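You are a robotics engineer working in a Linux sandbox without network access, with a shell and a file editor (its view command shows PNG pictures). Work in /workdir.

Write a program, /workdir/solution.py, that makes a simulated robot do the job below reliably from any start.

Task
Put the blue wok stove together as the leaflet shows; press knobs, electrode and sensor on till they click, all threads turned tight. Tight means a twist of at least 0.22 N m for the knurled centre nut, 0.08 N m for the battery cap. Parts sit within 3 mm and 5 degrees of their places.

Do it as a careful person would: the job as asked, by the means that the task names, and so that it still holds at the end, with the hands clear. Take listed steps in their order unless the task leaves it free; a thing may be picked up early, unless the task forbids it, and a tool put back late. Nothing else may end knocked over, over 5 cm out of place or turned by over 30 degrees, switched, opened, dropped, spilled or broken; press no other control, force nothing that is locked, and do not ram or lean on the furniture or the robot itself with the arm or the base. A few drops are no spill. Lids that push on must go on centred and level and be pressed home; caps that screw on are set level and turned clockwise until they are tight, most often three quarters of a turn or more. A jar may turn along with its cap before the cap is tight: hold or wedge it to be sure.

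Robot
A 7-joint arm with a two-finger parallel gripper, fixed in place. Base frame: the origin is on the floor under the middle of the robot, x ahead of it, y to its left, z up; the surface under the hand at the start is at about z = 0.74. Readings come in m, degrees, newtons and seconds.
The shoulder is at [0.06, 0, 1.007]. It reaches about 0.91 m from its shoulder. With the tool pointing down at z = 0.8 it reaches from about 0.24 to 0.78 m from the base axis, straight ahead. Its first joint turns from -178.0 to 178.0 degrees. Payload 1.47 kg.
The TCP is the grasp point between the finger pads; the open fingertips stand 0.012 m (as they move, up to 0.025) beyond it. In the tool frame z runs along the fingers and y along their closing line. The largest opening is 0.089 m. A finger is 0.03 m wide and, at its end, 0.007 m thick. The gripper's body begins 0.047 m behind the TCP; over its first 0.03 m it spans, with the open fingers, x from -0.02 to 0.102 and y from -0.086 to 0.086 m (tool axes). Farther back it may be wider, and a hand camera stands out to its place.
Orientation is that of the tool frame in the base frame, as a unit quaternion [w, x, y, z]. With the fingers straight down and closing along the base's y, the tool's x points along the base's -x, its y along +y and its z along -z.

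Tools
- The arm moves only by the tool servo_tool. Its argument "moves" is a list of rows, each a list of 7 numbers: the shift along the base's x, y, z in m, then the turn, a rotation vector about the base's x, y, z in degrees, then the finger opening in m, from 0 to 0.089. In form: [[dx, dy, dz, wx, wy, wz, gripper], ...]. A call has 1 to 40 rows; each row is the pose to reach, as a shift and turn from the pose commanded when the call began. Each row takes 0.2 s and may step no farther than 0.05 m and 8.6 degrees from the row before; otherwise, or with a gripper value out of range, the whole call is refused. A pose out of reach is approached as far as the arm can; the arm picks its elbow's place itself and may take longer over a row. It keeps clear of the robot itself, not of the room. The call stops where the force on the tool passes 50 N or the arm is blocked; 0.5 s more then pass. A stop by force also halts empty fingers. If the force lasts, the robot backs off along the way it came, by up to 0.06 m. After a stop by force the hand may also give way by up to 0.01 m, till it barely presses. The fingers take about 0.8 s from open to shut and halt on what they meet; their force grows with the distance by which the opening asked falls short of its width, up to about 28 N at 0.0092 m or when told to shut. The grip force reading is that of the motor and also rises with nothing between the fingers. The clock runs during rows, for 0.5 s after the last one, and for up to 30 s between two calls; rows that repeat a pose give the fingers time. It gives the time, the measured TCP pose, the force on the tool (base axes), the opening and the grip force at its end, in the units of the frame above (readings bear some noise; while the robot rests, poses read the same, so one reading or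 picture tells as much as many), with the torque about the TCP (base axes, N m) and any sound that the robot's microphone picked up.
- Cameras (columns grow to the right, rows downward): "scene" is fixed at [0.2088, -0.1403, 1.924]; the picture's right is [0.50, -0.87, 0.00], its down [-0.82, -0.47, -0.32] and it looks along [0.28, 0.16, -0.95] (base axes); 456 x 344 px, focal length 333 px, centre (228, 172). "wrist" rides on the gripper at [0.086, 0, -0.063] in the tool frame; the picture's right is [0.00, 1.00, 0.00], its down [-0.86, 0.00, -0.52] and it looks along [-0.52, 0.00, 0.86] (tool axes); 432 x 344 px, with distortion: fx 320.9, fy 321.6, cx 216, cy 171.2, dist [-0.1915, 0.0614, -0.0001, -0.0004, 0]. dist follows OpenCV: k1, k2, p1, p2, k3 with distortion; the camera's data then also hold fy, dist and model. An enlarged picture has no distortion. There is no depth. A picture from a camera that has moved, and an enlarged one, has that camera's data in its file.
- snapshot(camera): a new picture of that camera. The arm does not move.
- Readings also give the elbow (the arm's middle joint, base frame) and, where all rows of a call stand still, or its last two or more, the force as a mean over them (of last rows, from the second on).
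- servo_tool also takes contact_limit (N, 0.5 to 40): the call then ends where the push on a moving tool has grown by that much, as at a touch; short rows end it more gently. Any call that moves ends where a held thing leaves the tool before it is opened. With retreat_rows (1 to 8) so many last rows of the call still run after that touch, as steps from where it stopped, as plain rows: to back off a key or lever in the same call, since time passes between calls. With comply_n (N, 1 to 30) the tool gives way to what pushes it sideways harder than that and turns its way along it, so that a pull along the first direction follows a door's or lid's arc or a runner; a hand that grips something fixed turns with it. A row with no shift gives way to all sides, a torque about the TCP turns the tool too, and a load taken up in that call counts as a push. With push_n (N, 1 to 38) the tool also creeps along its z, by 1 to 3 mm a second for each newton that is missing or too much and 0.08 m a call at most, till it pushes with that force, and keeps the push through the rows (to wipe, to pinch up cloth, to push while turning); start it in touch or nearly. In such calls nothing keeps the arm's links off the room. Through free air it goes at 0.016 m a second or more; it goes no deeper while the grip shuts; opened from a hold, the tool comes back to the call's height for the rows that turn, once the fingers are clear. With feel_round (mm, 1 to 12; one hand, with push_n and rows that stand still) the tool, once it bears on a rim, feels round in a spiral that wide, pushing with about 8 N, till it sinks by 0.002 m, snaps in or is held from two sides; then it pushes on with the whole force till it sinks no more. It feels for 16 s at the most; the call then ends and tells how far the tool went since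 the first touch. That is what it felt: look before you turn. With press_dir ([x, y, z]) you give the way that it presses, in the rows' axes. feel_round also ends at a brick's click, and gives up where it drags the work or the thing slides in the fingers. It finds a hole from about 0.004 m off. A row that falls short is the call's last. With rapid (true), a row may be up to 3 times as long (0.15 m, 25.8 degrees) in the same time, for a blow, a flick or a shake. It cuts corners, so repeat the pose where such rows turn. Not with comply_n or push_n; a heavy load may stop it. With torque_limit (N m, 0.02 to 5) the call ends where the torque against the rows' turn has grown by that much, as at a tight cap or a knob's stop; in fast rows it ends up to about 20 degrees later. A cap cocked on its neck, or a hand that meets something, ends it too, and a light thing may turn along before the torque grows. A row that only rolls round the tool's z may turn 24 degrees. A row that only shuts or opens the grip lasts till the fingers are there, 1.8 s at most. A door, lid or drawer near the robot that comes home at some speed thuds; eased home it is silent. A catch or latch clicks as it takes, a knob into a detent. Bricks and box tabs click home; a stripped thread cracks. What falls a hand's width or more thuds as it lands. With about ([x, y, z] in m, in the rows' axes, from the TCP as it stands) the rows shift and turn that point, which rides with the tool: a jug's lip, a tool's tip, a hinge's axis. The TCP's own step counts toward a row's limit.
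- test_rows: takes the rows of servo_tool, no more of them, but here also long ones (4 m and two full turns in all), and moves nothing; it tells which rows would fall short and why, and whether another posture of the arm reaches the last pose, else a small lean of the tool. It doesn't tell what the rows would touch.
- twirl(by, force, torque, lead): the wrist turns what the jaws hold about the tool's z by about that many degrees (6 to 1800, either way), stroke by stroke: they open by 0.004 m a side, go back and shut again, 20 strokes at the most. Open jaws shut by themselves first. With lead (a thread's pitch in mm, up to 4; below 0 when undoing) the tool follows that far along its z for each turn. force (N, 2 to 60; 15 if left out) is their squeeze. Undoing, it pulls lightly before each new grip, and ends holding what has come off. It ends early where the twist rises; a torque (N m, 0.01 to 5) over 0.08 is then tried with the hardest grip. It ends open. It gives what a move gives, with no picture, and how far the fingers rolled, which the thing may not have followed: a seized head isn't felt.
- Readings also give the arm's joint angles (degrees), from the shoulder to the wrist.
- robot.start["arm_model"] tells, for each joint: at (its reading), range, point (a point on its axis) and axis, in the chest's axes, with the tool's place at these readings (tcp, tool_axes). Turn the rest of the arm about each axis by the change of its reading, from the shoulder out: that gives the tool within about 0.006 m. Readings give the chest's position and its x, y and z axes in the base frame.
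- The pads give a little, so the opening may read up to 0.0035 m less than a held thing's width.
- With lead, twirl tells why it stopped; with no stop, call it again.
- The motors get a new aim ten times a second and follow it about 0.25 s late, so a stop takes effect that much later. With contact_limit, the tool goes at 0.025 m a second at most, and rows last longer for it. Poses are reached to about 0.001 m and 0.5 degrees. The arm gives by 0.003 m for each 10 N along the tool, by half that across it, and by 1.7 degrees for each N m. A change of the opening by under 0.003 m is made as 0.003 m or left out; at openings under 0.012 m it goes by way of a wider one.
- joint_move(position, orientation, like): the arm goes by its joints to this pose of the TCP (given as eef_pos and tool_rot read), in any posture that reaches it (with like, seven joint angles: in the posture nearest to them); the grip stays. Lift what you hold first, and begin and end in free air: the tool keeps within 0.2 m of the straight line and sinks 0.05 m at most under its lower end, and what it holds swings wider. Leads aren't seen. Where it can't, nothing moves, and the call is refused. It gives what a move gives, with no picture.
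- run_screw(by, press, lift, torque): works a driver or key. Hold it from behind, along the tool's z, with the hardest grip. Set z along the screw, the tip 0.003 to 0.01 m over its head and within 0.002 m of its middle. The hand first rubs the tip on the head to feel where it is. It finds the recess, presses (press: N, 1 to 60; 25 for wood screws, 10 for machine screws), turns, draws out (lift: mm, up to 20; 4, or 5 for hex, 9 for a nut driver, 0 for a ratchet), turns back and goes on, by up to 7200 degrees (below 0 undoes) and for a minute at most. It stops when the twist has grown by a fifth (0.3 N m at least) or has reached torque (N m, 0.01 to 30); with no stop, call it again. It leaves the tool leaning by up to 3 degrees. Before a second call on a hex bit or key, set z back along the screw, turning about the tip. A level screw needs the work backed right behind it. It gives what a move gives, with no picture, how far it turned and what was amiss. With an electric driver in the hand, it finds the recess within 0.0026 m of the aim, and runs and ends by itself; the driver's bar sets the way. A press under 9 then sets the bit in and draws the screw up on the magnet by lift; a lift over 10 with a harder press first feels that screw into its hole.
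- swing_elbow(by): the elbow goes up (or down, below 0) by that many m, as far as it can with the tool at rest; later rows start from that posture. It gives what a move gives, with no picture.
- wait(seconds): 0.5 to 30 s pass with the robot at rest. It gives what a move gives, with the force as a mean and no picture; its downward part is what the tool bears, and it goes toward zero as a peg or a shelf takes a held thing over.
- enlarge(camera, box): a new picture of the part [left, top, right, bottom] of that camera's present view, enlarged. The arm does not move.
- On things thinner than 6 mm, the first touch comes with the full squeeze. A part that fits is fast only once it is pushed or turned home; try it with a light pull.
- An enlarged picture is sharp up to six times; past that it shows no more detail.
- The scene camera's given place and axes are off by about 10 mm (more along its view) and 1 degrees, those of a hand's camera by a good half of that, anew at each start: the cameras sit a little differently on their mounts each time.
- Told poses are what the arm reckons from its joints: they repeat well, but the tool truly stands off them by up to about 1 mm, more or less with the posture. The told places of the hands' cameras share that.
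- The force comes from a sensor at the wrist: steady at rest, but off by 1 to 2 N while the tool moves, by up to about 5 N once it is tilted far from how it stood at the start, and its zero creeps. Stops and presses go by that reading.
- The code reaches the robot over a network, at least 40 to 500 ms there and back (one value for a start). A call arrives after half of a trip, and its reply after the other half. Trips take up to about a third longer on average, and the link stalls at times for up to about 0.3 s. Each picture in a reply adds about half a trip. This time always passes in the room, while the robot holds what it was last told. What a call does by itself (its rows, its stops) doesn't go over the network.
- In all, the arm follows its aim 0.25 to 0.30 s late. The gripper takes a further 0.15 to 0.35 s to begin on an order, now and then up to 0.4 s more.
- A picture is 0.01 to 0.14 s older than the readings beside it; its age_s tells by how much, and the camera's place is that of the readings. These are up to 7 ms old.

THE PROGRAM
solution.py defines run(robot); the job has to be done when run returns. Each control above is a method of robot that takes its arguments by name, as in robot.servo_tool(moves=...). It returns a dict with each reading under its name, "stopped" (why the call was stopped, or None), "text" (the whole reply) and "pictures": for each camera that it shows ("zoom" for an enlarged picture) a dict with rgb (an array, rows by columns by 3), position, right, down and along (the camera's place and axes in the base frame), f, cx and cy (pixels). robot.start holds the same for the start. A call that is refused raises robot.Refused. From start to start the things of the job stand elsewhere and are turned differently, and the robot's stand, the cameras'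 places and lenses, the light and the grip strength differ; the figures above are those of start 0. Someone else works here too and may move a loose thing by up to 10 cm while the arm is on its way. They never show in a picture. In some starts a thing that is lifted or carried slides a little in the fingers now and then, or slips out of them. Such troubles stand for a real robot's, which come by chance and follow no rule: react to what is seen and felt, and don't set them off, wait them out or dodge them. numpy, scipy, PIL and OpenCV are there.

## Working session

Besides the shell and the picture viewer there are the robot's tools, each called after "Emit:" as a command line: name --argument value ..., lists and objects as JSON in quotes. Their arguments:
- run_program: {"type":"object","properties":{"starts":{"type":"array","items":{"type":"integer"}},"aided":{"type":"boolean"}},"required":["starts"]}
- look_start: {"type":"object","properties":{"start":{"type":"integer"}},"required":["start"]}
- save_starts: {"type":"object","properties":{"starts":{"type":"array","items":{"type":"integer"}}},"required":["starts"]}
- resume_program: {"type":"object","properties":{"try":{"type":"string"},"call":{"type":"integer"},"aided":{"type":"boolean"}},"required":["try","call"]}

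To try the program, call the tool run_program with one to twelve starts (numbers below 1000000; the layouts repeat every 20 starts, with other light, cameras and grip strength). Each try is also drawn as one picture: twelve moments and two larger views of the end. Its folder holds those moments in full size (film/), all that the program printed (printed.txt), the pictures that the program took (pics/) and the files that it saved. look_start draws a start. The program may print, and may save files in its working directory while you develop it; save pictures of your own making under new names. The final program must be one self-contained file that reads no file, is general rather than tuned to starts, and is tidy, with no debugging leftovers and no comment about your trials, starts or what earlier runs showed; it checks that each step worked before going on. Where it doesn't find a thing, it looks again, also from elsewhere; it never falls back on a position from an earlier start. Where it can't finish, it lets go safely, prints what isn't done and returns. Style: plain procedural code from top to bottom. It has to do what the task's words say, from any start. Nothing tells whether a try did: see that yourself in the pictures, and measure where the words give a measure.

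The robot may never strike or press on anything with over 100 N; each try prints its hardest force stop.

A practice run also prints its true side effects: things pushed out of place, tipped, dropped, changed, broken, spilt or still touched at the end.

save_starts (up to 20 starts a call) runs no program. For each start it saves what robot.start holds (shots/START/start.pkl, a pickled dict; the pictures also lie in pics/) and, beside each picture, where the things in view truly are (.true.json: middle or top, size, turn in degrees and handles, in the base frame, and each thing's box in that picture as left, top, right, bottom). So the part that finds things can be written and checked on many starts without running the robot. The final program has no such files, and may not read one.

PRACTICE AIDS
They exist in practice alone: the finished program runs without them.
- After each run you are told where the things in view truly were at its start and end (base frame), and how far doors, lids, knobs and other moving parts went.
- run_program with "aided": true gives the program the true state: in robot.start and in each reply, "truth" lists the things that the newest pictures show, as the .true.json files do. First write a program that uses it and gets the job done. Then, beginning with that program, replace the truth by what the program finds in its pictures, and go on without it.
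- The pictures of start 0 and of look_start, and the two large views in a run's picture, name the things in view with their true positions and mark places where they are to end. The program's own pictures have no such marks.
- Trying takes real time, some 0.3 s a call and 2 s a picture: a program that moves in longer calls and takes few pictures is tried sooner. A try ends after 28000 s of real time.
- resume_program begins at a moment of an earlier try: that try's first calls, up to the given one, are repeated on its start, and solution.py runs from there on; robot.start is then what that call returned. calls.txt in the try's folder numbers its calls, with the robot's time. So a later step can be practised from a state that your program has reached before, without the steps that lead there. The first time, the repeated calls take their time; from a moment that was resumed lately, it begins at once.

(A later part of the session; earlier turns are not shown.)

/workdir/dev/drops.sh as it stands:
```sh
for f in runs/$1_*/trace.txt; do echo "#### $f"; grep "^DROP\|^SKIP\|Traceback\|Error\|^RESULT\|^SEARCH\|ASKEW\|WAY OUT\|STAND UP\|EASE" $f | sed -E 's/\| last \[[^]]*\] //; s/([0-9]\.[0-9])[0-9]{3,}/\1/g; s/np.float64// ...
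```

Emit:
run_program --starts '[8,9,10,11,12,13,14,15]' --aided true

```text
start 8: the program ran to its end; ended at 964 s after 535 calls; force stops 0; side effects: none; picture: runs/051_start8/film.png
truly, at the start (base frame, m): wok stove body middle [0.399, -0.286, 0.792], turned -135.0 degrees; drip pan middle [0.507, -0.081, 0.749], turned -139.0 degrees; air collar middle [0.489, 0.051, 0.749], turned 135.0 degrees; burner body middle [0.307, -0.49, 0.754], turned -143.0 degrees; large flame ring middle [0.616, 0.126, 0.753], turned -93.0 degrees; small flame ring middle [0.573, -0.22, 0.75], turned -132.0 degrees; burner cap middle [0.324, -0.714, 0.748], turned 167.0 degrees; wind shield middle [0.77, -0.128, 0.77], turned 31.0 degrees; igniter battery middle [0.14, -0.351, 0.765], turned -67.0 degrees; pan support middle [0.2, -0.546, 0.803], turned -38.0 degrees; pan support middle [0.178, -0.574, 0.803], turned -38.0 degrees; pan support middle [0.156, -0.602, 0.803], turned -38.0 degrees; pan support middle [0.134, -0.631, 0.803], turned -38.0 degrees; knurled centre nut middle [0.022, -0.671, 0.75], turned -115.0 degrees; spark electrode middle [0.053, -0.43, 0.776], turned -98.0 degrees; flame sensor middle [0.046, -0.479, 0.776], turned -98.0 degrees
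truly, at the end (base frame, m): wok stove body middle [0.399, -0.286, 0.792], turned -135.0 degrees; drip pan middle [0.507, -0.081, 0.749], turned -139.0 degrees; air collar middle [0.489, 0.051, 0.749], turned 135.0 degrees; burner body middle [0.307, -0.49, 0.754], turned -143.0 degrees; large flame ring middle [0.616, 0.126, 0.753], turned -93.0 degrees; small flame ring middle [0.573, -0.22, 0.75], turned -132.0 degrees; burner cap middle [0.333, -0.693, 0.748], turned 169.0 degrees; wind shield middle [0.77, -0.128, 0.77], turned 31.0 degrees; igniter battery middle [0.14, -0.351, 0.765], turned -67.0 degrees; pan support middle [0.514, -0.303, 0.831], turned 0.0 degrees; pan support middle [0.675, -0.269, 0.743], turned 89.0 degrees; pan support middle [0.156, -0.602, 0.803], turned -38.0 degrees; pan support middle [0.134, -0.631, 0.803], turned -38.0 degrees; knurled centre nut middle [0.022, -0.671, 0.75], turned -115.0 degrees; flame sensor middle [0.137, -0.518, 0.746], turned 120.0 degrees; battery cap middle [-0.001, -0.599, 0.757], turned -53.0 degrees
solution.py:1975: RuntimeWarning: invalid value encountered in arcsin
  slant, cant = 180 - tilt(hand), np.degrees(np.arcsin(abs(hand[2, 1])))

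start 9: the program ran to its end; ended at 582 s after 468 calls; force stops 0; side effects: none; picture: runs/051_start9/film.png
truly, at the start (base frame, m): wok stove body middle [0.525, 0.074, 0.792], turned -89.0 degrees; drip pan middle [0.415, 0.311, 0.749], turned -82.0 degrees; air collar middle [0.66, 0.241, 0.749], turned 76.0 degrees; burner body middle [0.662, -0.135, 0.754], turned -2.0 degrees; large flame ring middle [0.434, 0.479, 0.753], turned 108.0 degrees; small flame ring middle [0.574, 0.249, 0.75], turned 109.0 degrees; burner cap middle [0.496, -0.171, 0.748], turned 51.0 degrees; wind shield middle [0.673, 0.454, 0.77], turned -19.0 degrees; igniter battery middle [0.373, -0.1, 0.765], turned -117.0 degrees; pan support middle [0.663, -0.282, 0.803], turned 11.0 degrees; pan support middle [0.67, -0.317, 0.803], turned 11.0 degrees; pan support middle [0.677, -0.353, 0.803], turned 11.0 degrees; pan support middle [0.684, -0.388, 0.803], turned 11.0 degrees; knurled centre nut middle [0.398, -0.403, 0.75], turned -66.0 degrees; spark electrode middle [0.552, -0.264, 0.776], turned -88.0 degrees; flame sensor middle [0.554, -0.313, 0.776], turned -88.0 degrees
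truly, at the end (base frame, m): wok stove body middle [0.525, 0.074, 0.792], turned -89.0 degrees; drip pan middle [0.397, 0.302, 0.749], turned -98.0 degrees; air collar middle [0.66, 0.241, 0.749], turned 76.0 degrees; burner body middle [0.662, -0.135, 0.754], turned -2.0 degrees; large flame ring middle [0.434, 0.479, 0.753], turned 108.0 degrees; small flame ring middle [0.574, 0.249, 0.75], turned 109.0 degrees; burner cap middle [0.507, -0.132, 0.748], turned 51.0 degrees; wind shield middle [0.673, 0.454, 0.77], turned -19.0 degrees; igniter battery middle [0.373, -0.1, 0.765], turned -117.0 degrees; pan support middle [0.713, -0.272, 0.796], turned -169.0 degrees; pan support middle [0.67, -0.317, 0.803], turned 11.0 degrees; pan support middle [0.677, -0.353, 0.803], turned 11.0 degrees; pan support middle [0.684, -0.388, 0.803], turned 11.0 degrees; knurled centre nut middle [0.398, -0.403, 0.75], turned -66.0 degrees; spark electrode middle [0.534, -0.283, 0.766], turned -17.0 degrees; flame sensor middle [0.555, -0.313, 0.776], turned -86.0 degrees

start 10: the program ran to its end; ended at 1585 s after 1001 calls; force stops 0; side effects: none; picture: runs/051_start10/film.png
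truly, at the start (base frame, m): wok stove body middle [0.478, 0.135, 0.792], turned -91.0 degrees; drip pan middle [0.425, 0.374, 0.749], turned -112.0 degrees; air collar middle [0.342, 0.494, 0.749], turned 2.0 degrees; burner body middle [0.536, -0.076, 0.754], turned -92.0 degrees; large flame ring middle [0.387, 0.635, 0.753], turned -86.0 degrees; small flame ring middle [0.606, 0.317, 0.75], turned -42.0 degrees; burner cap middle [0.399, -0.031, 0.748], turned 17.0 degrees; wind shield middle [0.718, 0.52, 0.77], turned -136.0 degrees; pan support middle [0.693, -0.202, 0.803], turned -22.0 degrees; pan support middle [0.679, -0.235, 0.803], turned -22.0 degrees; pan support middle [0.665, -0.268, 0.803], turned -22.0 degrees; pan support middle [0.652, -0.302, 0.803], turned -22.0 degrees; knurled centre nut middle [0.418, -0.287, 0.75], turned -164.0 degrees; battery cap middle [0.296, -0.053, 0.757], turned 115.0 degrees; valve knob middle [0.428, -0.12, 0.751], turned 160.0 degrees; valve knob middle [0.385, -0.191, 0.751], turned -167.0 degrees
truly, at the end (base frame, m): wok stove body middle [0.478, 0.135, 0.792], turned -91.0 degrees; drip pan middle [0.425, 0.374, 0.749], turned -112.0 degrees; air collar middle [0.342, 0.494, 0.749], turned 2.0 degrees; burner body middle [0.536, -0.076, 0.754], turned -92.0 degrees; large flame ring middle [0.387, 0.635, 0.753], turned -86.0 degrees; small flame ring middle [0.606, 0.317, 0.75], turned -42.0 degrees; burner cap middle [0.403, -0.032, 0.748], turned 14.0 degrees; wind shield middle [0.718, 0.52, 0.77], turned -136.0 degrees; igniter battery middle [0.347, -0.104, 0.765], turned -62.0 degrees; pan support middle [0.698, -0.305, 0.749], turned 15.0 degrees; pan support middle [0.604, -0.215, 0.755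], turned 38.0 degrees; pan support middle [0.632, -0.299, 0.77], turned 58.0 degrees; pan support middle [0.599, -0.328, 0.802], turned -30.0 degrees; knurled centre nut middle [0.418, -0.287, 0.75], turned -164.0 degrees; spark electrode middle [0.437, -0.159, 0.746], turned -32.0 degrees; flame sensor middle [0.507, 0.511, 0.746], turned -50.0 degrees

start 11: the program ran to its end; ended at 1159 s after 606 calls; force stops 0; side effects: none; picture: runs/051_start11/film.png
truly, at the start (base frame, m): wok stove body middle [0.434, -0.321, 0.792], turned -135.0 degrees; drip pan middle [0.527, -0.113, 0.749], turned -140.0 degrees; air collar middle [0.413, -0.082, 0.749], turned 131.0 degrees; burner body middle [0.399, -0.714, 0.754], turned -40.0 degrees; large flame ring middle [0.654, 0.116, 0.753], turned 38.0 degrees; small flame ring middle [0.613, -0.213, 0.75], turned -140.0 degrees; burner cap middle [0.256, -0.381, 0.748], turned -104.0 degrees; wind shield middle [0.787, -0.15, 0.77], turned -132.0 degrees; pan support middle [0.258, -0.612, 0.803], turned -45.0 degrees; pan support middle [0.232, -0.638, 0.803], turned -45.0 degrees; pan support middle [0.207, -0.663, 0.803], turned -45.0 degrees; pan support middle [0.181, -0.689, 0.803], turned -45.0 degrees; knurled centre nut middle [0.127, -0.756, 0.75], turned 39.0 degrees; battery cap middle [0.176, -0.495, 0.757], turned 81.0 degrees; valve knob middle [0.356, -0.554, 0.751], turned -140.0 degrees; valve knob middle [0.282, -0.536, 0.751], turned 107.0 degrees
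truly, at the end (base frame, m): wok stove body middle [0.434, -0.321, 0.792], turned -135.0 degrees; drip pan middle [0.527, -0.113, 0.749], turned -140.0 degrees; air collar middle [0.413, -0.082, 0.749], turned 131.0 degrees; burner body middle [0.399, -0.714, 0.754], turned -40.0 degrees; large flame ring middle [0.654, 0.116, 0.753], turned 38.0 degrees; small flame ring middle [0.613, -0.213, 0.75], turned -140.0 degrees; burner cap middle [0.251, -0.392, 0.748], turned -104.0 degrees; wind shield middle [0.787, -0.15, 0.77], turned -132.0 degrees; igniter battery middle [0.077, -0.668, 0.765], turned -65.0 degrees; pan support middle [0.583, -0.411, 0.763], turned -42.0 degrees; pan support middle [0.23, -0.64, 0.804], turned -45.0 degrees; pan support middle [0.207, -0.663, 0.803], turned -45.0 degrees; pan support middle [0.181, -0.689, 0.803], turned -45.0 degrees; knurled centre nut middle [0.127, -0.756, 0.75], turned 39.0 degrees; spark electrode middle [0.508, -0.284, 0.821], turned 142.0 degrees; flame sensor middle [0.397, -0.395, 0.821], turned -19.0 degrees
solution.py:1975: RuntimeWarning: invalid value encountered in arcsin
  slant, cant = 180 - tilt(hand), np.degrees(np.arcsin(abs(hand[2, 1])))

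start 12: the program ran to its end; ended at 878 s after 639 calls; force stops 0; side effects: none; picture: runs/051_start12/film.png
truly, at the start (base frame, m): wok stove body middle [0.508, 0.027, 0.792], turned -89.0 degrees; drip pan middle [0.363, 0.259, 0.749], turned -87.0 degrees; air collar middle [0.54, 0.225, 0.749], turned 48.0 degrees; burner body middle [0.558, -0.182, 0.754], turned -87.0 degrees; large flame ring middle [0.39, 0.473, 0.753], turned 147.0 degrees; small flame ring middle [0.627, 0.22, 0.75], turned -74.0 degrees; burner cap middle [0.47, -0.322, 0.748], turned -100.0 degrees; wind shield middle [0.697, 0.439, 0.77], turned 46.0 degrees; igniter battery middle [0.427, -0.134, 0.765], turned 163.0 degrees; pan support middle [0.619, -0.301, 0.803], turned -8.0 degrees; pan support middle [0.614, -0.337, 0.803], turned -8.0 degrees; pan support middle [0.609, -0.373, 0.803], turned -8.0 degrees; pan support middle [0.604, -0.408, 0.803], turned -8.0 degrees; knurled centre nut middle [0.423, -0.181, 0.75], turned -116.0 degrees; spark electrode middle [0.383, -0.28, 0.776], turned -92.0 degrees; battery cap middle [0.353, -0.452, 0.757], turned 154.0 degrees
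truly, at the end (base frame, m): wok stove body middle [0.508, 0.027, 0.792], turned -89.0 degrees; drip pan middle [0.363, 0.259, 0.749], turned -87.0 degrees; air collar middle [0.54, 0.225, 0.749], turned 48.0 degrees; burner body middle [0.558, -0.182, 0.754], turned -87.0 degrees; large flame ring middle [0.39, 0.473, 0.753], turned 147.0 degrees; small flame ring middle [0.627, 0.22, 0.75], turned -74.0 degrees; burner cap middle [0.472, -0.331, 0.748], turned -99.0 degrees; wind shield middle [0.697, 0.439, 0.77], turned 46.0 degrees; igniter battery middle [0.427, -0.134, 0.765], turned 163.0 degrees; pan support middle [0.62, -0.33, 0.803], turned -7.0 degrees; pan support middle [0.614, -0.34, 0.804], turned -8.0 degrees; pan support middle [0.609, -0.372, 0.803], turned -8.0 degrees; pan support middle [0.604, -0.408, 0.803], turned -8.0 degrees; knurled centre nut middle [0.423, -0.181, 0.75], turned -116.0 degrees; spark electrode middle [0.559, 0.114, 0.795], turned -75.0 degrees; flame sensor middle [0.579, -0.119, 0.747], turned 70.0 degrees

start 13: the program ran to its end; ended at 1031 s after 776 calls; force stops 0; side effects: none; picture: runs/051_start13/film.png
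truly, at the start (base frame, m): wok stove body middle [0.5, 0.043, 0.792], turned -92.0 degrees; drip pan middle [0.401, 0.283, 0.749], turned -97.0 degrees; air collar middle [0.507, 0.259, 0.749], turned -89.0 degrees; burner body middle [0.565, -0.172, 0.754], turned -6.0 degrees; large flame ring middle [0.353, 0.445, 0.753], turned -81.0 degrees; small flame ring middle [0.602, 0.25, 0.75], turned -48.0 degrees; burner cap middle [0.409, -0.158, 0.748], turned 75.0 degrees; wind shield middle [0.674, 0.466, 0.77], turned -29.0 degrees; pan support middle [0.706, -0.295, 0.803], turned -31.0 degrees; pan support middle [0.687, -0.326, 0.803], turned -31.0 degrees; pan support middle [0.669, -0.357, 0.803], turned -31.0 degrees; pan support middle [0.65, -0.388, 0.803], turned -31.0 degrees; knurled centre nut middle [0.278, -0.013, 0.75], turned -73.0 degrees; spark electrode middle [0.409, -0.246, 0.776], turned -88.0 degrees; flame sensor middle [0.411, -0.296, 0.776], turned -88.0 degrees; battery cap middle [0.334, -0.307, 0.757], turned 87.0 degrees
truly, at the end (base frame, m): wok stove body middle [0.5, 0.043, 0.792], turned -92.0 degrees; drip pan middle [0.401, 0.283, 0.749], turned -97.0 degrees; air collar middle [0.507, 0.259, 0.749], turned -89.0 degrees; burner body middle [0.565, -0.172, 0.754], turned -6.0 degrees; large flame ring middle [0.353, 0.445, 0.753], turned -81.0 degrees; small flame ring middle [0.602, 0.25, 0.75], turned -48.0 degrees; burner cap middle [0.413, -0.153, 0.748], turned 74.0 degrees; wind shield middle [0.674, 0.466, 0.77], turned -29.0 degrees; igniter battery middle [0.3, -0.233, 0.765], turned 144.0 degrees; pan support middle [0.691, -0.296, 0.802], turned -38.0 degrees; pan support middle [0.67, -0.322, 0.802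], turned -38.0 degrees; pan support middle [0.633, -0.364, 0.812], turned -42.0 degrees; pan support middle [0.626, -0.384, 0.803], turned -38.0 degrees; knurled centre nut middle [0.278, -0.013, 0.75], turned -73.0 degrees; flame sensor middle [0.53, -0.037, 0.826], turned 6.0 degrees; battery cap middle [0.334, -0.307, 0.757], turned 87.0 degrees

start 14: the program ran to its end; ended at 994 s after 743 calls; force stops 0; side effects: none; picture: runs/051_start14/film.png
truly, at the start (base frame, m): wok stove body middle [0.484, 0.23, 0.792], turned -90.0 degrees; drip pan middle [0.357, 0.447, 0.749], turned -84.0 degrees; air collar middle [0.693, 0.309, 0.749], turned -2.0 degrees; burner body middle [0.546, 0.016, 0.754], turned -105.0 degrees; large flame ring middle [0.379, 0.605, 0.753], turned 177.0 degrees; small flame ring middle [0.493, 0.465, 0.75], turned -82.0 degrees; burner cap middle [0.388, 0.037, 0.748], turned -168.0 degrees; wind shield middle [0.693, 0.61, 0.77], turned 174.0 degrees; igniter battery middle [0.688, 0.117, 0.765], turned 48.0 degrees; pan support middle [0.67, -0.109, 0.803], turned 7.0 degrees; pan support middle [0.674, -0.145, 0.803], turned 7.0 degrees; pan support middle [0.678, -0.18, 0.803], turned 7.0 degrees; pan support middle [0.682, -0.216, 0.803], turned 7.0 degrees; knurled centre nut middle [0.689, 0.182, 0.75], turned -16.0 degrees; spark electrode middle [0.412, -0.045, 0.776], turned -82.0 degrees; flame sensor middle [0.419, -0.094, 0.776], turned -82.0 degrees
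truly, at the end (base frame, m): wok stove body middle [0.484, 0.23, 0.792], turned -90.0 degrees; drip pan middle [0.357, 0.447, 0.749], turned -84.0 degrees; air collar middle [0.693, 0.309, 0.749], turned -2.0 degrees; burner body middle [0.546, 0.016, 0.754], turned -105.0 degrees; large flame ring middle [0.379, 0.605, 0.753], turned 177.0 degrees; small flame ring middle [0.493, 0.465, 0.75], turned -82.0 degrees; burner cap middle [0.392, 0.031, 0.748], turned -173.0 degrees; wind shield middle [0.693, 0.61, 0.77], turned 174.0 degrees; igniter battery middle [0.688, 0.117, 0.765], turned 48.0 degrees; pan support middle [0.665, -0.108, 0.802], turned 7.0 degrees; pan support middle [0.67, -0.118, 0.804], turned 6.0 degrees; pan support middle [0.678, -0.18, 0.803], turned 7.0 degrees; pan support middle [0.682, -0.216, 0.803], turned 7.0 degrees; knurled centre nut middle [0.689, 0.182, 0.75], turned -16.0 degrees; spark electrode middle [0.43, 0.02, 0.747], turned -17.0 degrees; flame sensor middle [0.51, 0.152, 0.821], turned 119.0 degrees
solution.py:1975: RuntimeWarning: invalid value encountered in arcsin
  slant, cant = 180 - tilt(hand), np.degrees(np.arcsin(abs(hand[2, 1])))

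start 15: the program ran to its end; ended at 1859 s after 1341 calls; force stops 0; side effects: none; picture: runs/051_start15/film.png
truly, at the start (base frame, m): wok stove body middle [0.464, 0.017, 0.792], turned -88.0 degrees; drip pan middle [0.412, 0.305, 0.749], turned -107.0 degrees; air collar middle [0.526, 0.257, 0.749], turned -4.0 degrees; burner body middle [0.544, -0.191, 0.754], turned -91.0 degrees; large flame ring middle [0.361, 0.502, 0.753], turned -37.0 degrees; small flame ring middle [0.596, 0.198, 0.75], turned 79.0 degrees; burner cap middle [0.36, -0.161, 0.748], turned -154.0 degrees; wind shield middle [0.674, 0.425, 0.77], turned -10.0 degrees; igniter battery middle [0.482, -0.404, 0.765], turned -133.0 degrees; pan support middle [0.637, -0.289, 0.803], turned 6.0 degrees; pan support middle [0.641, -0.324, 0.803], turned 6.0 degrees; pan support middle [0.645, -0.36, 0.803], turned 6.0 degrees; pan support middle [0.649, -0.396, 0.803], turned 6.0 degrees; knurled centre nut middle [0.541, -0.478, 0.75], turned -39.0 degrees; battery cap middle [0.311, -0.319, 0.757], turned -28.0 degrees; valve knob middle [0.505, -0.309, 0.751], turned 25.0 degrees
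truly, at the end (base frame, m): wok stove body middle [0.464, 0.017, 0.792], turned -88.0 degrees; drip pan middle [0.412, 0.305, 0.749], turned -107.0 degrees; air collar middle [0.526, 0.257, 0.749], turned -4.0 degrees; burner body middle [0.544, -0.191, 0.754], turned -91.0 degrees; large flame ring middle [0.361, 0.502, 0.753], turned -37.0 degrees; small flame ring middle [0.596, 0.198, 0.75], turned 79.0 degrees; burner cap middle [0.358, -0.161, 0.748], turned -147.0 degrees; wind shield middle [0.674, 0.425, 0.77], turned -10.0 degrees; igniter battery middle [0.482, -0.404, 0.765], turned -133.0 degrees; pan support middle [0.636, -0.288, 0.803], turned 6.0 degrees; pan support middle [0.674, -0.32, 0.803], turned -175.0 degrees; pan support middle [0.707, -0.352, 0.775], turned -173.0 degrees; pan support middle [0.648, -0.394, 0.803], turned 5.0 degrees; knurled centre nut middle [0.541, -0.478, 0.75], turned -39.0 degrees; spark electrode middle [0.464, 0.052, 0.793], turned -84.0 degrees; flame sensor middle [0.449, -0.086, 0.787], turned 82.0 degrees
```

```bash
cd /workdir; bash dev/drops.sh 051 | grep -v "^  ASKEW" | head -330 > tmp/drops051.txt; grep -c "" tmp/drops051.txt; grep "^####\|^DROP\|^RESULT\|^SKIP" tmp/drops051.txt | cut -c1-150
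```

```text
297
#### runs/051_start10/trace.txt
DROP support 1 19/21
RESULT support 1 True [90, False] TRUE [0.13 3.47 0.87] tilt 8 z [6, 118]
DROP electrode 41/1
RESULT electrode True [] TRUE [ 2.86 -0.21 12.  ] tilt 0 z [20, 76]
DROP support 2 26/15
RESULT support 2 True [0, False, False, 0] TRUE [-1.   -0.03  7.67] tilt 0 z [34, 137]
DROP sensor 4/2
RESULT sensor False [90, 90, 0, False, 171, 90] TRUE [-4.  -3.  26.5] tilt 87 z [23, 43]
DROP burner cap 3/16
RESULT burner cap True [] TRUE [-0.06  0.46  0.12] tilt 0 z [0, 16]
#### runs/051_start11/trace.txt
DROP support 1 42/3
RESULT support 1 False [0, False, 84, 84, 84, 84] TRUE [ 0.71 -0.65  1.39] tilt 84 z [-10, 55]
DROP electrode 53/2
RESULT electrode True [False, 0] TRUE [ 0.92 -1.46 -0.8 ] tilt 1 z [53, 109]
DROP sensor 9/11
RESULT sensor True [90, 0] TRUE [ 0.82 -1.16 -0.8 ] tilt 0 z [53, 109]
DROP burner cap 5/7
RESULT burner cap True [] TRUE [ 2.26 -0.79  0.12] tilt 0 z [0, 16]
#### runs/051_start12/trace.txt
DROP support 1 23/2
RESULT support 1 False [90, 17, 90, 16, 90, 15] TRUE [ 0.97  1.29 -1.28] tilt 11 z [12, 114]
DROP electrode 6/4
RESULT electrode False [90, 90, 0, False] False
DROP sensor 21/3
RESULT sensor False [90, 90, 0, False, 90, 91] TRUE [ 0.11 -2.35  0.41] tilt 90 z [-2, 15]
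DROP burner cap 24/1
RESULT burner cap True [] TRUE [-0.06 -2.09  0.12] tilt 0 z [0, 16]
#### runs/051_start13/trace.txt
DROP support 1 40/8
RESULT support 1 False [24, 25, 27, 24, False, False] False
DROP electrode 51/11
RESULT electrode True [90, 0] TRUE [-0.31  1.69 -0.8 ] tilt 0 z [53, 109]
DROP sensor 55/10
RESULT sensor False [False, 90, 90, False, 90, 0] TRUE [ 7.48 -2.35 26.2 ] tilt 16 z [79, 137]
DROP burner cap 6/5
RESULT burner cap True [] TRUE [1.27 2.07 0.12] tilt 0 z [0, 16]
#### runs/051_start14/trace.txt
DROP support 1 47/4
RESULT support 1 True [] TRUE [-1.33 -0.26  0.34] tilt 6 z [6, 118]
DROP electrode 32/19
RESULT electrode False [90, 90, 90, 90, 90, 90] TRUE [-1.11 -0.05 -0.04] tilt 90 z [-2, 15]
DROP support 2 53/11
RESULT support 2 False [3, 3, 4, 4, 4, 4] TRUE [-1.24 -0.44  0.83] tilt 4 z [12, 115]
DROP sensor 10/5
RESULT sensor True [90, False, 90, 90, 0] TRUE [-0.62 -0.66 -0.8 ] tilt 1 z [53, 109]
DROP burner cap 24/4
RESULT burner cap True [] TRUE [0.02 0.2  0.12] tilt 0 z [0, 16]
#### runs/051_start15/trace.txt
DROP support 1 48/3
RESULT support 1 True [] TRUE [ 0.49 -0.15 -0.2 ] tilt 0 z [12, 115]
DROP electrode 50/15
RESULT electrode False [90, False, False] False
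DROP support 2 31/19
RESULT support 2 True [90, 0] TRUE [ 0.91  0.1  -0.3 ] tilt 0 z [12, 115]
DROP sensor 35/1
RESULT sensor False [False, 90, 90, False, 91, 89] TRUE [-0.79  0.91  0.18] tilt 90 z [37, 56]
DROP support 1 30/10
RESULT support 1 True [0, False] TRUE [ 0.29 -1.15  0.9 ] tilt 3 z [12, 115]
DROP support 3 18/21
RESULT support 3 True [0] TRUE [ 1.07 -0.22 -0.37] tilt 0 z [12, 115]
DROP burner cap 48/1
RESULT burner cap True [] 
DROP support 4 13/3
RESULT support 4 True [] TRUE [ 0.24 -0.93 -0.13] tilt 0 z [12, 115]
DROP support 2 2/5
RESULT support 2 True [False, 0] TRUE [ 0.88 -0.21 -0.29] tilt 0 z [12, 115]
DROP support 3 35/3
RESULT support 3 False [76, 76, 76, 76, 76, 76] TRUE [ 1.    0.36 -0.35] tilt 76 z [-20, 90]
#### runs/051_start8/trace.txt
DROP support 1 11/2
RESULT support 1 True [0] TRUE [-0.11  0.99 -0.32] tilt 0 z [40, 143]
DROP electrode 15/2
RESULT electrode True [0] TRUE [-0.56  1.24 -0.8 ] tilt 0 z [53, 109]
DROP support 2 57/5
RESULT support 2 False [False, 90, 90, 90, 90, 90] TRUE [ 0.  0. 27.] tilt 90 z [27, 33]
DROP sensor 46/20
RESULT sensor False [90, 91, 90, 93, 90, 91] TRUE [-0.51 -0.18  0.43] tilt 90 z [-2, 15]
DROP burner cap 36/24
RESULT burner cap True [] TRUE [0.85 0.54 0.12] tilt 0 z [0, 16]
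#### runs/051_start9/trace.txt
DROP support 1 44/23
RESULT support 1 False [False, 106, False, 106, False, 106] TRUE [-0.02 -0.32  0.45] tilt 106 z [-1, 113]
DROP electrode 30/2
RESULT electrode False [False, False, False] False
DROP sensor 32/2
RESULT sensor True [] TRUE [ 0.31 -1.03  0.  ] tilt 0 z [8, 64]
DROP burner cap 51/25
RESULT burner cap True [] TRUE [-0.66  0.04  0.12] tilt 0 z [0, 16]
```

```bash
cd /workdir && for s in 10 12; do echo "#### $s"; awk '/^DROP/{p=1} p' runs/051_start$s/trace.txt | grep -v "^  found\|travel at\|toppled?\|^  plan\|^SEARCH" | sed -E 's/([0-9]\.[0-9])[0-9]{3,}/\1/g; s/np.float64//g; s/array//g; s/  +/ /g' | cut -c1-170; done | head -230
```

```text
#### 10
DROP support 1 19/21
 STAND UP None 133
 WAY OUT fallen support 0 inf False
 LOST support 1 [ 711.46 -376.1 743. ] [(([ 693., -202., 63.]), 'tilt', 0), (([ 679., -235., 63.]), 'tilt', 0), (([ 658., -287., 74.]), 'tilt', 24), (([ 650., -305., 63.]
 ASKEW support 1 7 (([ 659.04, -287.25, 812.32]), 30) 0.42 [0.42, 0.02, 0.01]
 WAY OUT support 1 2 32.9 (0, 50, 44)
 down [ 2.7 -0.75 -4.76 0.28 0.18 -0.07] [ 0.5 0.3 -3.5]
 LOST support 1 [ 684.31 -271.95 767.11] [(([ 688., -198., 120.]), 'tilt', 9), (([ 670., -230., 123.]), 'tilt', 7), (([ 644., -285., 143.]), 'tilt', 26), (([ 634., -301.,
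 MOVED rack 0.0
 MOVED support 2 0.09
 MOVED support 3 0.0
 MOVED support 4 0.0
 side [-2.87 -2.39 -2.21] 6.2 0.3 TRUE [-0.16 2.96 0.86] tilt 8 z [6, 118]
 hover [-0. -0.49 0.3 ] 0.23 TRUE [0.13 3.47 0.87] tilt 8 z [6, 118]
 down [ 0.34 0.17 -0.12 0.3 0.3 -0.05] [0.2 0.1 0. ]
 shut 6.1 [1. 1.4 0.1]
RESULT support 1 True [90, False] TRUE [0.13 3.47 0.87] tilt 8 z [6, 118]
 hover [-0.05 -0.16 0. ] 0.62 TRUE [-1. 0.71 0. ] tilt 0 z [8, 64]
 down [ 0.35 0.02 0.46 0.16 0.2 -0.1 ] [0.3 0.1 0.1]
 shut 12.9 [0.3 0.1 0.1]
 held [0.09 0.39] free [-0.44 -0.02 0.3 0.07 -0.57 0. ] 0.17
 LOST electrode [ 532.1 -190.12 864.2 ] [(([ 531., -187., 48.]), 'tilt', 0)]
DROP electrode 41/1
 MOVED support 4 0.09
 MOVED support 3 0.2
 hover [-3.5 4.61 0. ] 0.21 TRUE [ 1.64 1.02 12. ] tilt 0 z [20, 76]
 down [ 0.07 -0.36 -0.01 -0.35 -0.22 -0.28] [ 0.3 -0.1 -0.1]
 shut 12.9 [ 0.4 -0.1 -0.1]
 held [-0.14 1.23] free [-1.2 0.01 0.5 0.31 -1.92 -0.04] 0.04
RESULT electrode True [] TRUE [ 2.86 -0.21 12. ] tilt 0 z [20, 76]
 side [ 1.01 -2.92 -1.87] 6.4 0.67 TRUE [0.02 2.35 0.52] tilt 8 z [6, 118]
 hover [ 0. -0. 0.24] 0.51 TRUE [0.06 2.42 0.53] tilt 8 z [6, 118]
 down [ 0.45 -0.11 0.59 0.09 -0.04 -0.21] [0.2 0. 0. ]
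 shut 6.1 [1.2 1.8 0.1]
 LOST support 2 [ 669.84 -237.5 842.41] [(([ 636., -221., 35.]), 'tilt', 75), (([ 636., -263., 62.]), 'tilt', 6), (([ 630., -297., 30.]), 'tilt', 87)]
DROP support 2 26/15
 MOVED support 3 0.21
 MOVED electrode 0.25
 MOVED support 4 0.02
 ASKEW support 2 7 (([ 636.81, -263.84, 801.92]), 6) 0.48 [0.48, 0.48, 0.16]
 WAY OUT support 2 40 3.0 (0, 6, 0)
 down [ 0.69 0.31 -0.32 0. 0.38 -0.21] [ 0.3 -0.3 0.1]
 shut 6.1 [ 0.4 -0.2 0.2]
 lowered [-1. 0. 0.] [0.86 0.55] 21.4 [ 0.4 -0.3 0.6]
 lowered [2. 0. 0.] [ 0.52 -0.03] 21.7 [ 0.1 -0.5 0.7]
 lowered [5. 0. 0.] [ 0.74 -0.01] 21.7 [ 0.2 -0.1 0.6]
 lowered [8. 0. 0.] [0.54 0.47] 21.4 [ 0. -0.1 0.5]
 lowered [-4. 0. 0.] [ 0.38 -0.13] 21.8 [ 0. -0.3 0.6]
 lowered [-7. 0. 0.] [0.5 0.46] 21.7 [-0.1 -0.1 0.6]
 lowered [-10. 0. 0.] [0.61 0.02] 21.7 [ 0.1 -0.1 0.6]
 lowered [-13. 0. 0.] [ 0.5 -0.41] 21.8 [ 0.3 -0.1 0.4]
 lowered [11. 0. 0.] [0.66 0.1 ] 21.7 [0.1 0. 0.7]
 lowered [14. 0. 0.] [0.84 0.25] 21.6 [0.3 0.1 1. ]
 lowered [-1. 2. 0.] [0.44 0.37] 21.8 [ 0. -0.1 0.5]
 lowered [2. 2. 0.] [ 0.68 -0.19] 21.9 [ 0.6 -0.5 0.4]
 lowered [5. 2. 0.] [ 1.31 -0.06] 21.7 [0.1 0.1 0.7]
 lowered [8. 2. 0.] [0.86 0.8 ] 21.6 [0.2 0. 0.5]
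 lowered [-4. 2. 0.] [0.56 0.16] 21.6 [0. 0. 0.4]
 lowered [-7. 2. 0.] [0.51 0.04] 21.8 [0.1 0.1 0.4]
 lowered [-10. 2. 0.] [ 0.4 -0.39] 21.7 [ 0.4 -0.1 0.4]
 lowered [-13. 2. 0.] [0.33 0.08] 21.8 [0.2 0. 0.4]
 lowered [11. 2. 0.] [0.56 0.09] 21.6 [0.3 0.1 0.3]
 lowered [14. 2. 0.] [0.51 0.03] 21.8 [0.4 0.1 0.5]
 lowered [-1. -2. 0.] [-0.15 -0.19] 21.6 [0.2 0.1 0.4]
 lowered [ 2. -2. 0.] [0.18 0.22] 21.6 [0.4 0. 0.6]
 lowered [ 5. -2. 0.] [0.45 0.11] 21.8 [0.5 0. 0.2]
 lowered [ 8. -2. 0.] [ 0.3 -0.13] 21.7 [0.5 0.1 0.5]
 lowered [-4. -2. 0.] [0.46 0.46] 21.8 [ 0.5 -0.4 0.9]
 lowered [-7. -2. 0.] [1.13 0.4 ] 21.8 [ 0.2 -0.1 0.8]
 lowered [-10. -2. 0.] [ 0.36 -0.22] 24.4 [0.2 0. 0.4]
 lowered [-13. -2. 0.] [-0.11 0.36] 24.3 [0.4 0. 0.5]
 lowered [11. -2. 0.] [0.42 0.08] 24.5 [ 0.4 -0.1 0.4]
 lowered [14. -2. 0.] [ 0.81 -0. ] 24.5 [ 0.5 -0.1 0.6]
 side [16.47 -5.98 2.54] 14.3 0.01 TRUE [-35.15 15.38 -28.89] tilt 78 z [-17, 90]
 LOST support 2 [ 663.22 -267.06 751.99] [(([ 637., -222., 35.]), 'tilt', 75), (([ 625., -250., 37.]), 'tilt', 78), (([ 631., -298., 30.]), 'tilt', 87), (([ 601., -326., 
 side [-3.89 5.48 -5.45] 14.3 0.0 TRUE [-10.13 3.01 -20.9 ] tilt 78 z [-17, 90]
 LOST support 2 [ 660.48 -266.91 752.28] [(([ 637., -222., 35.]), 'tilt', 75), (([ 625., -250., 37.]), 'tilt', 78), (([ 631., -298., 30.]), 'tilt', 87), (([ 601., -326., 
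 ASKEW support 2 7 (([ 638.26, -222.82, 774.53]), 75) 0.61 [0.61, 0.48, 0.21]
 WAY OUT support 2 40 14.1 (0, 49, 26)
 down [-0.04 0.08 0.41 0.11 -0.15 0. ] [0.6 0.2 0.2]
 shut 6.1 [0.8 0.1 0.1]
 lowered [-1. 0. 0.] [21.01 -0.06] 46.1 [1.1 0.2 0.8]
 lowered [2. 0. 0.] [21.25 -0.41] 46.3 [ 0.6 -0.1 0.8]
 lowered [5. 0. 0.] [21.45 -0.11] 47.1 [ 1. -0.2 1.1]
 lowered [8. 0. 0.] [21.67 0.08] 47.6 [ 0.9 -0.1 0.9]
 lowered [-4. 0. 0.] [19.32 -0.18] 45.0 [ 0.6 -0.2 0.8]
 lowered [-7. 0. 0.] [19.53 -0.1 ] 44.0 [ 1.2 -0.5 0.7]
 lowered [-10. 0. 0.] [19.53 0.49] 43.1 [ 1.6 -0.1 1. ]
 lowered [-13. 0. 0.] [19.47 -0.26] 42.2 [0.8 0.1 0.9]
 lowered [11. 0. 0.] [20.81 -0.35] 47.5 [ 1. -0.2 0.8]
 lowered [14. 0. 0.] [20.97 -0.78] 48.1 [0.7 0. 1. ]
 lowered [-1. 2. 0.] [20.22 -0.02] 45.0 [ 0.8 -0.2 0.7]
 lowered [2. 2. 0.] [20.19 -0.26] 45.4 [ 0.9 -0.1 1. ]
 lowered [5. 2. 0.] [20.61 0. ] 45.8 [1.1 0. 1. ]
 lowered [8. 2. 0.] [20.75 0.02] 46.3 [0.9 0. 0.9]
 lowered [-4. 2. 0.] [20.54 -0.09] 43.7 [0.5 0.2 1. ]
 lowered [-7. 2. 0.] [19.43 -0.19] 43.2 [0.9 0.3 1.3]
 lowered [-10. 2. 0.] [18.98 0.25] 42.4 [1.1 0.2 0.8]
 lowered [-13. 2. 0.] [19.04 -0.29] 41.3 [0.7 0.1 0.8]
 lowered [11. 2. 0.] [21.33 -0.66] 46.5 [0.9 0.2 1. ]
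 lowered [14. 2. 0.] [21.1 0.05] 47.0 [1.1 0.1 0.9]
 lowered [-1. -2. 0.] [19.73 0.17] 43.8 [1.2 0. 0.9]
 lowered [ 2. -2. 0.] [20.02 -0.59] 43.9 [1. 0. 0.9]
 lowered [ 5. -2. 0.] [20.25 -0.57] 44.6 [0.7 0.2 1. ]
 lowered [ 8. -2. 0.] [19.6 -0.24] 45.3 [ 1.6 -0.3 0.9]
 lowered [-4. -2. 0.] [19.24 -0.2 ] 42.9 [0.9 0. 1.1]
 lowered [-7. -2. 0.] [19.17 -0.28] 41.9 [1. 0.2 1. ]
 lowered [-10. -2. 0.] [ 9.43 -0.64] 21.9 [0.7 0.4 0.8]
 lowered [-13. -2. 0.] [9.87 0.17] 22.0 [0.6 0.3 0.7]
 lowered [11. -2. 0.] [19.33 0.12] 44.0 [ 0.9 -0.1 1. ]
 lowered [14. -2. 0.] [20.39 -0.09] 44.5 [1.1 0.2 0.6]
 side [-1.57 -1.38 13.98] 0.1 0.41 TRUE [-0.29 1.23 7.67] tilt 0 z [34, 137]
 hover [ 0. -1.61 -0.54] 0.49 TRUE [-1. -0.03 7.67] tilt 0 z [34, 137]
 down [ 0.54 0.05 0.11 0.13 0.37 -0.12] [0.6 0.3 0.1]
 shut 6.1 [0.4 0. 0.3]
RESULT support 2 True [0, False, False, 0] TRUE [-1. -0.03 7.67] tilt 0 z [34, 137]
 hover [0.26 0.55 0. ] 0.71 TRUE [-0.05 1.11 0. ] tilt 0 z [8, 64]
 down [ 0.44 -0.07 -0.71 0.11 -0.03 0.18] [0.7 0.1 0.5]
 shut 12.9 [0.6 0.2 0.5]
 held [-0.43 -0.25] free [-0.28 -0.02 0.17 0.34 -0.74 -0. ] 0.39
 LOST sensor [ 528.09 -238.14 827.8 ] [(([ 522., -237., 48.]), 'tilt', 0)]
DROP sensor 4/2
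 MOVED support 2 0.07
 MOVED support 1 0.1
 ASKEW sensor 7 (([ 522.36, -237.6 , 783.56]), 180) 0.64 [0.64, 0.62, 0.62, 0.56, 0.56, 0.55]
 WAY OUT sensor 14 30.7 (90, 42, 48)
 down [-0.47 0.63 -1.36 0.14 -0.19 0.07] [-0.5 -0.4 4. ]
 shut 13.3 [0.2 1.1 3.6]
 held [-0.28 -0.48] free [-0.06 -0.73 -0.28 0.05 0.2 0.21] 0.03
 slide [ 4.55 0.12 -5.29 0.04 -11.94 -0.07] 0.01 0.32 TRUE [-0.85 1.81 -8.83] tilt 91 z [24, 44]
 STAND UP (90, ([ 477.83, -213.07]), 15, 7.4) 7
 hover [-0. 0.7 -0. ] 0.51 TRUE [-3.23 1.22 -0.5 ] tilt 90 z [-3, 16]
 down [ 0.18 0.09 -2.36 0.14 0.04 0.13] [2.2 0.1 4.2]
 shut 12.9 [1.4 0.3 3.8]
 held [-0. -0.46] free [-0.07 -0.16 0.04 0.19 0.18 0.56] 0.29
 slide [-0.55 0.06 1.13 -0.04 0.86 -0.14] 0.31 0.29 TRUE [1.56 0.18 1.13] tilt 90 z [23, 42]
 STAND UP (0, ([503.35, 55.65]), 51, 3.5) -159
 hover [ 0. 2.98 -0. ] 0.32 TRUE [-1.75 1.59 -0.5 ] tilt 90 z [-3, 16]
 down [ 0.23 -0.19 0. -0.09 -0.12 -0.17] [0.8 0.3 0.1]
 shut 13.3 [0.7 0.2 0.1]
 held [0. 0.44] free [ 0.47 -0.24 -2.98 0.05 -0.17 0.03] 0.23
 slide [ 4.11 0.78 -4.24 -0.32 9.04 0.17] 0.11 0.18 TRUE [-6.41 0.22 2.23] tilt 178 z [98, 155]
 lowered [0. 0. 0.] [-5.13 -0.27] 7.1 [ 0.7 0.1 -0.1]
 slide [ -6.53 0.09 8.91 -0.21 -11.86 0.36] 0.13 0.26 TRUE [4.29 2.36 2.34] tilt 170 z [81, 140]
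 lowered [0. 0. 0.] [-4.09 0.2 ] 6.7 [0.7 0.1 0.3]
 slide [-1.72 -0.39 -1.89 0.28 12. -0.08] 0.31 0.39 TRUE [2.78 1.46 4.33] tilt 177 z [83, 139]
 lowered [1.3 0. 0. ] [2.58 0.32] -3.2 [0.3 0. 2.6]
 hover [ 4.82 3.2 -0. ] 0.18 TRUE [ 1.92 3.25 -0.8 ] tilt 171 z [53, 110]
 LOST sensor [503.35 55.65 793.8 ] [(([501., 55., 81.]), 'tilt', 171)]
 MOVED electrode 0.02
 ended [-2.17 -1.8 -0. ] 0.8 0.19 TRUE [-0.18 1.15 0.7 ] tilt 171 z [53, 110]
 ASKEW sensor 7 (([501.86, 54.21, 820.64]), 171) 0.36 [0.36, 0.35, 0.28, 0.26, 0.21, 0.09]
 WAY OUT sensor 40 inf False
 LOST sensor [498.77 51.42 848.33] [(([501., 55., 81.]), 'tilt', 171)]
 ASKEW sensor 7 (([502.24, 55.28, 816.85]), 170) 0.37 [0.37, 0.28, 0.25, 0.19, 0.13, 0.09]
 WAY OUT sensor 40 19.7 (90, 46, 48)
 down [ 0.03 -0.28 -0.37 0.26 -0.29 -0.21] [ 0.9 -0.1 0. ]
 shut 12.9 [-1.6 -2.1 1.7]
 held [ 1.11 -0.04] free [-0.68 0.01 -0.1 0.01 0.06 -0.01] 0.3
 slide [-3.66 0.62 -2.54 -0.54 0.13 0.2 ] 0.2 0.46 TRUE [-1.99 -0.33 1.5 ] tilt 87 z [23, 43]
RESULT sensor False [90, 90, 0, False, 171, 90] TRUE [-4. -3. 26.5] tilt 87 z [23, 43]
 hover [-0.12 0.02 0. ] 0.75 TRUE [-0.83 0.58 0.12] tilt 0 z [0, 16]
 down [ 0.38 -0.53 -1.07 0.4 0.42 0.25] [ 0.9 -0.1 0.2]
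 shut 41.4 [ 0.8 -0.1 0.1]
 held [-0.2 0.41] free [-0.4 -0. 0.55 0.07 -0.49 0. ] 0.63
 LOST burner cap [403.27 -32.34 807.7 ] [(([403., -32., 8.]), 'tilt', 0)]
DROP burner cap 3/16
RESULT burner cap True [] TRUE [-0.06 0.46 0.12] tilt 0 z [0, 16]
END 1583.6 cpu 236 MB 451
#### 12
DROP support 1 23/2
 STAND UP None 68
 WAY OUT fallen support 0 inf False
 LOST support 1 [ 577.38 -402.73 743. ] [(([ 620., -330., 63.]), 'tilt', 11), (([ 614., -340., 64.]), 'tilt', 5), (([ 609., -372., 63.]), 'tilt', 0), (([ 604., -408., 63.
 ASKEW support 1 7 (([ 620.05, -329.63, 804.52]), 17) 0.46 [0.46, 0.39, 0.28]
 WAY OUT support 1 0 inf False
 WAY OUT fallen support 0 inf False
 LOST support 1 [ 640.65 -316.37 756.38] [(([ 620., -330., 63.]), 'tilt', 11), (([ 614., -340., 64.]), 'tilt', 5), (([ 609., -372., 63.]), 'tilt', 0), (([ 604., -408., 63
 STAND UP None 68
 WAY OUT fallen support 0 inf False
 LOST support 1 [ 575.88 -398.64 743. ] [(([ 620., -330., 63.]), 'tilt', 11), (([ 614., -340., 64.]), 'tilt', 5), (([ 609., -372., 63.]), 'tilt', 0), (([ 604., -408., 63.
 ASKEW support 1 7 (([ 619.28, -330.36, 805.08]), 16) 0.48 [0.48, 0.46, 0.28]
 WAY OUT support 1 0 inf False
 WAY OUT fallen support 0 inf False
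 LOST support 1 [ 638.32 -317.86 756.1 ] [(([ 620., -330., 63.]), 'tilt', 11), (([ 614., -340., 64.]), 'tilt', 5), (([ 609., -372., 63.]), 'tilt', 0), (([ 604., -408., 63
 STAND UP None 67
 WAY OUT fallen support 0 inf False
 LOST support 1 [ 576.29 -401.16 743. ] [(([ 620., -330., 63.]), 'tilt', 11), (([ 614., -340., 64.]), 'tilt', 5), (([ 609., -372., 63.]), 'tilt', 0), (([ 604., -408., 63.
 ASKEW support 1 7 (([ 619.03, -331.29, 804.28]), 15) 0.48 [0.48, 0.43, 0.28]
 WAY OUT support 1 0 inf False
 WAY OUT fallen support 0 inf False
RESULT support 1 False [90, 17, 90, 16, 90, 15] TRUE [ 0.97 1.29 -1.28] tilt 11 z [12, 114]
 hover [-0.49 -0.51 0. ] 0.65 TRUE [-0.63 -1.57 0. ] tilt 0 z [8, 64]
 down [ 0.72 -0.15 0.32 -0.04 -0.11 -0.14] [0.5 0. 0.7]
 shut 12.8 [0.5 0.2 0.8]
 held [ 0.31 -0.93] free [-0.58 0.01 0.37 -0.1 -0.86 0. ] 0.17
 LOST electrode [ 382.26 -269.73 828.8 ] [(([ 394., -279., 38.]), 'tilt', 28)]
DROP electrode 6/4
 ASKEW electrode 7 (([ 393.49, -277.22, 776.43]), 152) 0.72 [0.72, 0.72, 0.71, 0.6, 0.6, 0.59]
 WAY OUT electrode 6 22.6 (90, 16, 48)
 down [-0.36 0.16 -0.21 -0.06 -0.31 0.33] [ 0.3 -0.3 1.2]
 shut 13.3 [0.5 0.1 1. ]
 held [-0.27 0.02] free [-0.08 0.47 0.06 -0.15 0.18 -0.02] 0.06
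 slide [ 0.2 0.44 -0.08 0.66 -0.32 -0.75] 0.15 0.17 TRUE [-2.32 -3.53 -0.65] tilt 92 z [26, 43]
 STAND UP (90, ([524.22, 369.12]), 30, 8.8) 3
 hover [ 0. 0.92 -0. ] 0.49 TRUE [-2.7 -3.33 -0.5 ] tilt 90 z [-1, 14]
 down [-0.46 -0.07 0.11 0.13 -0.2 0.03] [0.6 0.1 0.7]
 shut 12.8 [0.7 0.1 0.1]
 held [ 0. -0.68] free [ 1.56 -0.01 -0.25 -0.05 -0.96 0.07] 0.23
 slide [ 1.14 -0.94 -0.58 0.24 -1.52 -0.08] 0.27 0.3 TRUE [ 1.51 0.04 -1.33] tilt 91 z [27, 43]
 STAND UP (0, ([532.83, 106.78]), 51, 3.5) -159
 hover [0. 1.23 0. ] 0.47 TRUE [ 0.32 -0.38 -0.5 ] tilt 90 z [-1, 14]
 down [ 0.04 0.17 -0.04 0.02 -0.1 -0.12] [0.7 0.4 0.7]
 shut 12.8 [0.8 0.4 0.4]
 held [-0. 1.8] free [ 0.07 -0.11 -0.5 -0.33 0.05 0.28] 0.16
 slide [ 3.66 -1.12 -3.7 -0.39 12.07 0.62] 0.13 0.17 TRUE [-4.97 -1.78 0.79] tilt 180 z [96, 152]
 lowered [0. 0. 0.] [-0.37 0.02] -1.6 [-1.4 -0.9 1.3]
 hover [ 1.01 -4.15 0. ] 0.07 TRUE [ 27.98 3.35 -26.8 ] tilt 62 z [35, 75]
 LOST electrode [532.83 106.78 793.8 ] [(([559., 114., 55.]), 'tilt', 62)]
 STAND UP (90, ([531.86, 377.49]), 15, 4.1) 69
 hover [0. 2.79 0. ] 0.2 TRUE [300. 10.29 48.5 ] tilt 62 z [35, 75]
 down [-0.33 -0.12 0.36 -0.06 0.03 0. ] [0. 0.1 0.2]
 shut 0.0 [ 0.1 -0.2 -0.1]
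 LOST electrode [258.93 75.71 746.5 ] [(([559., 114., 55.]), 'tilt', 62)]
RESULT electrode False [90, 90, 0, False] False
 hover [-0.5 -0.3 0. ] 0.74 TRUE [-0.83 -1.41 0. ] tilt 0 z [8, 64]
 down [-0.62 -0.64 -0.06 -0.09 -0.21 -0.21] [-0.2 0.1 0.5]
 shut 12.8 [-0.1 0.2 0.6]
 held [ 0.71 -0.49] free [-0.58 0.03 0.38 0.05 -0.86 0. ] 0.49
```

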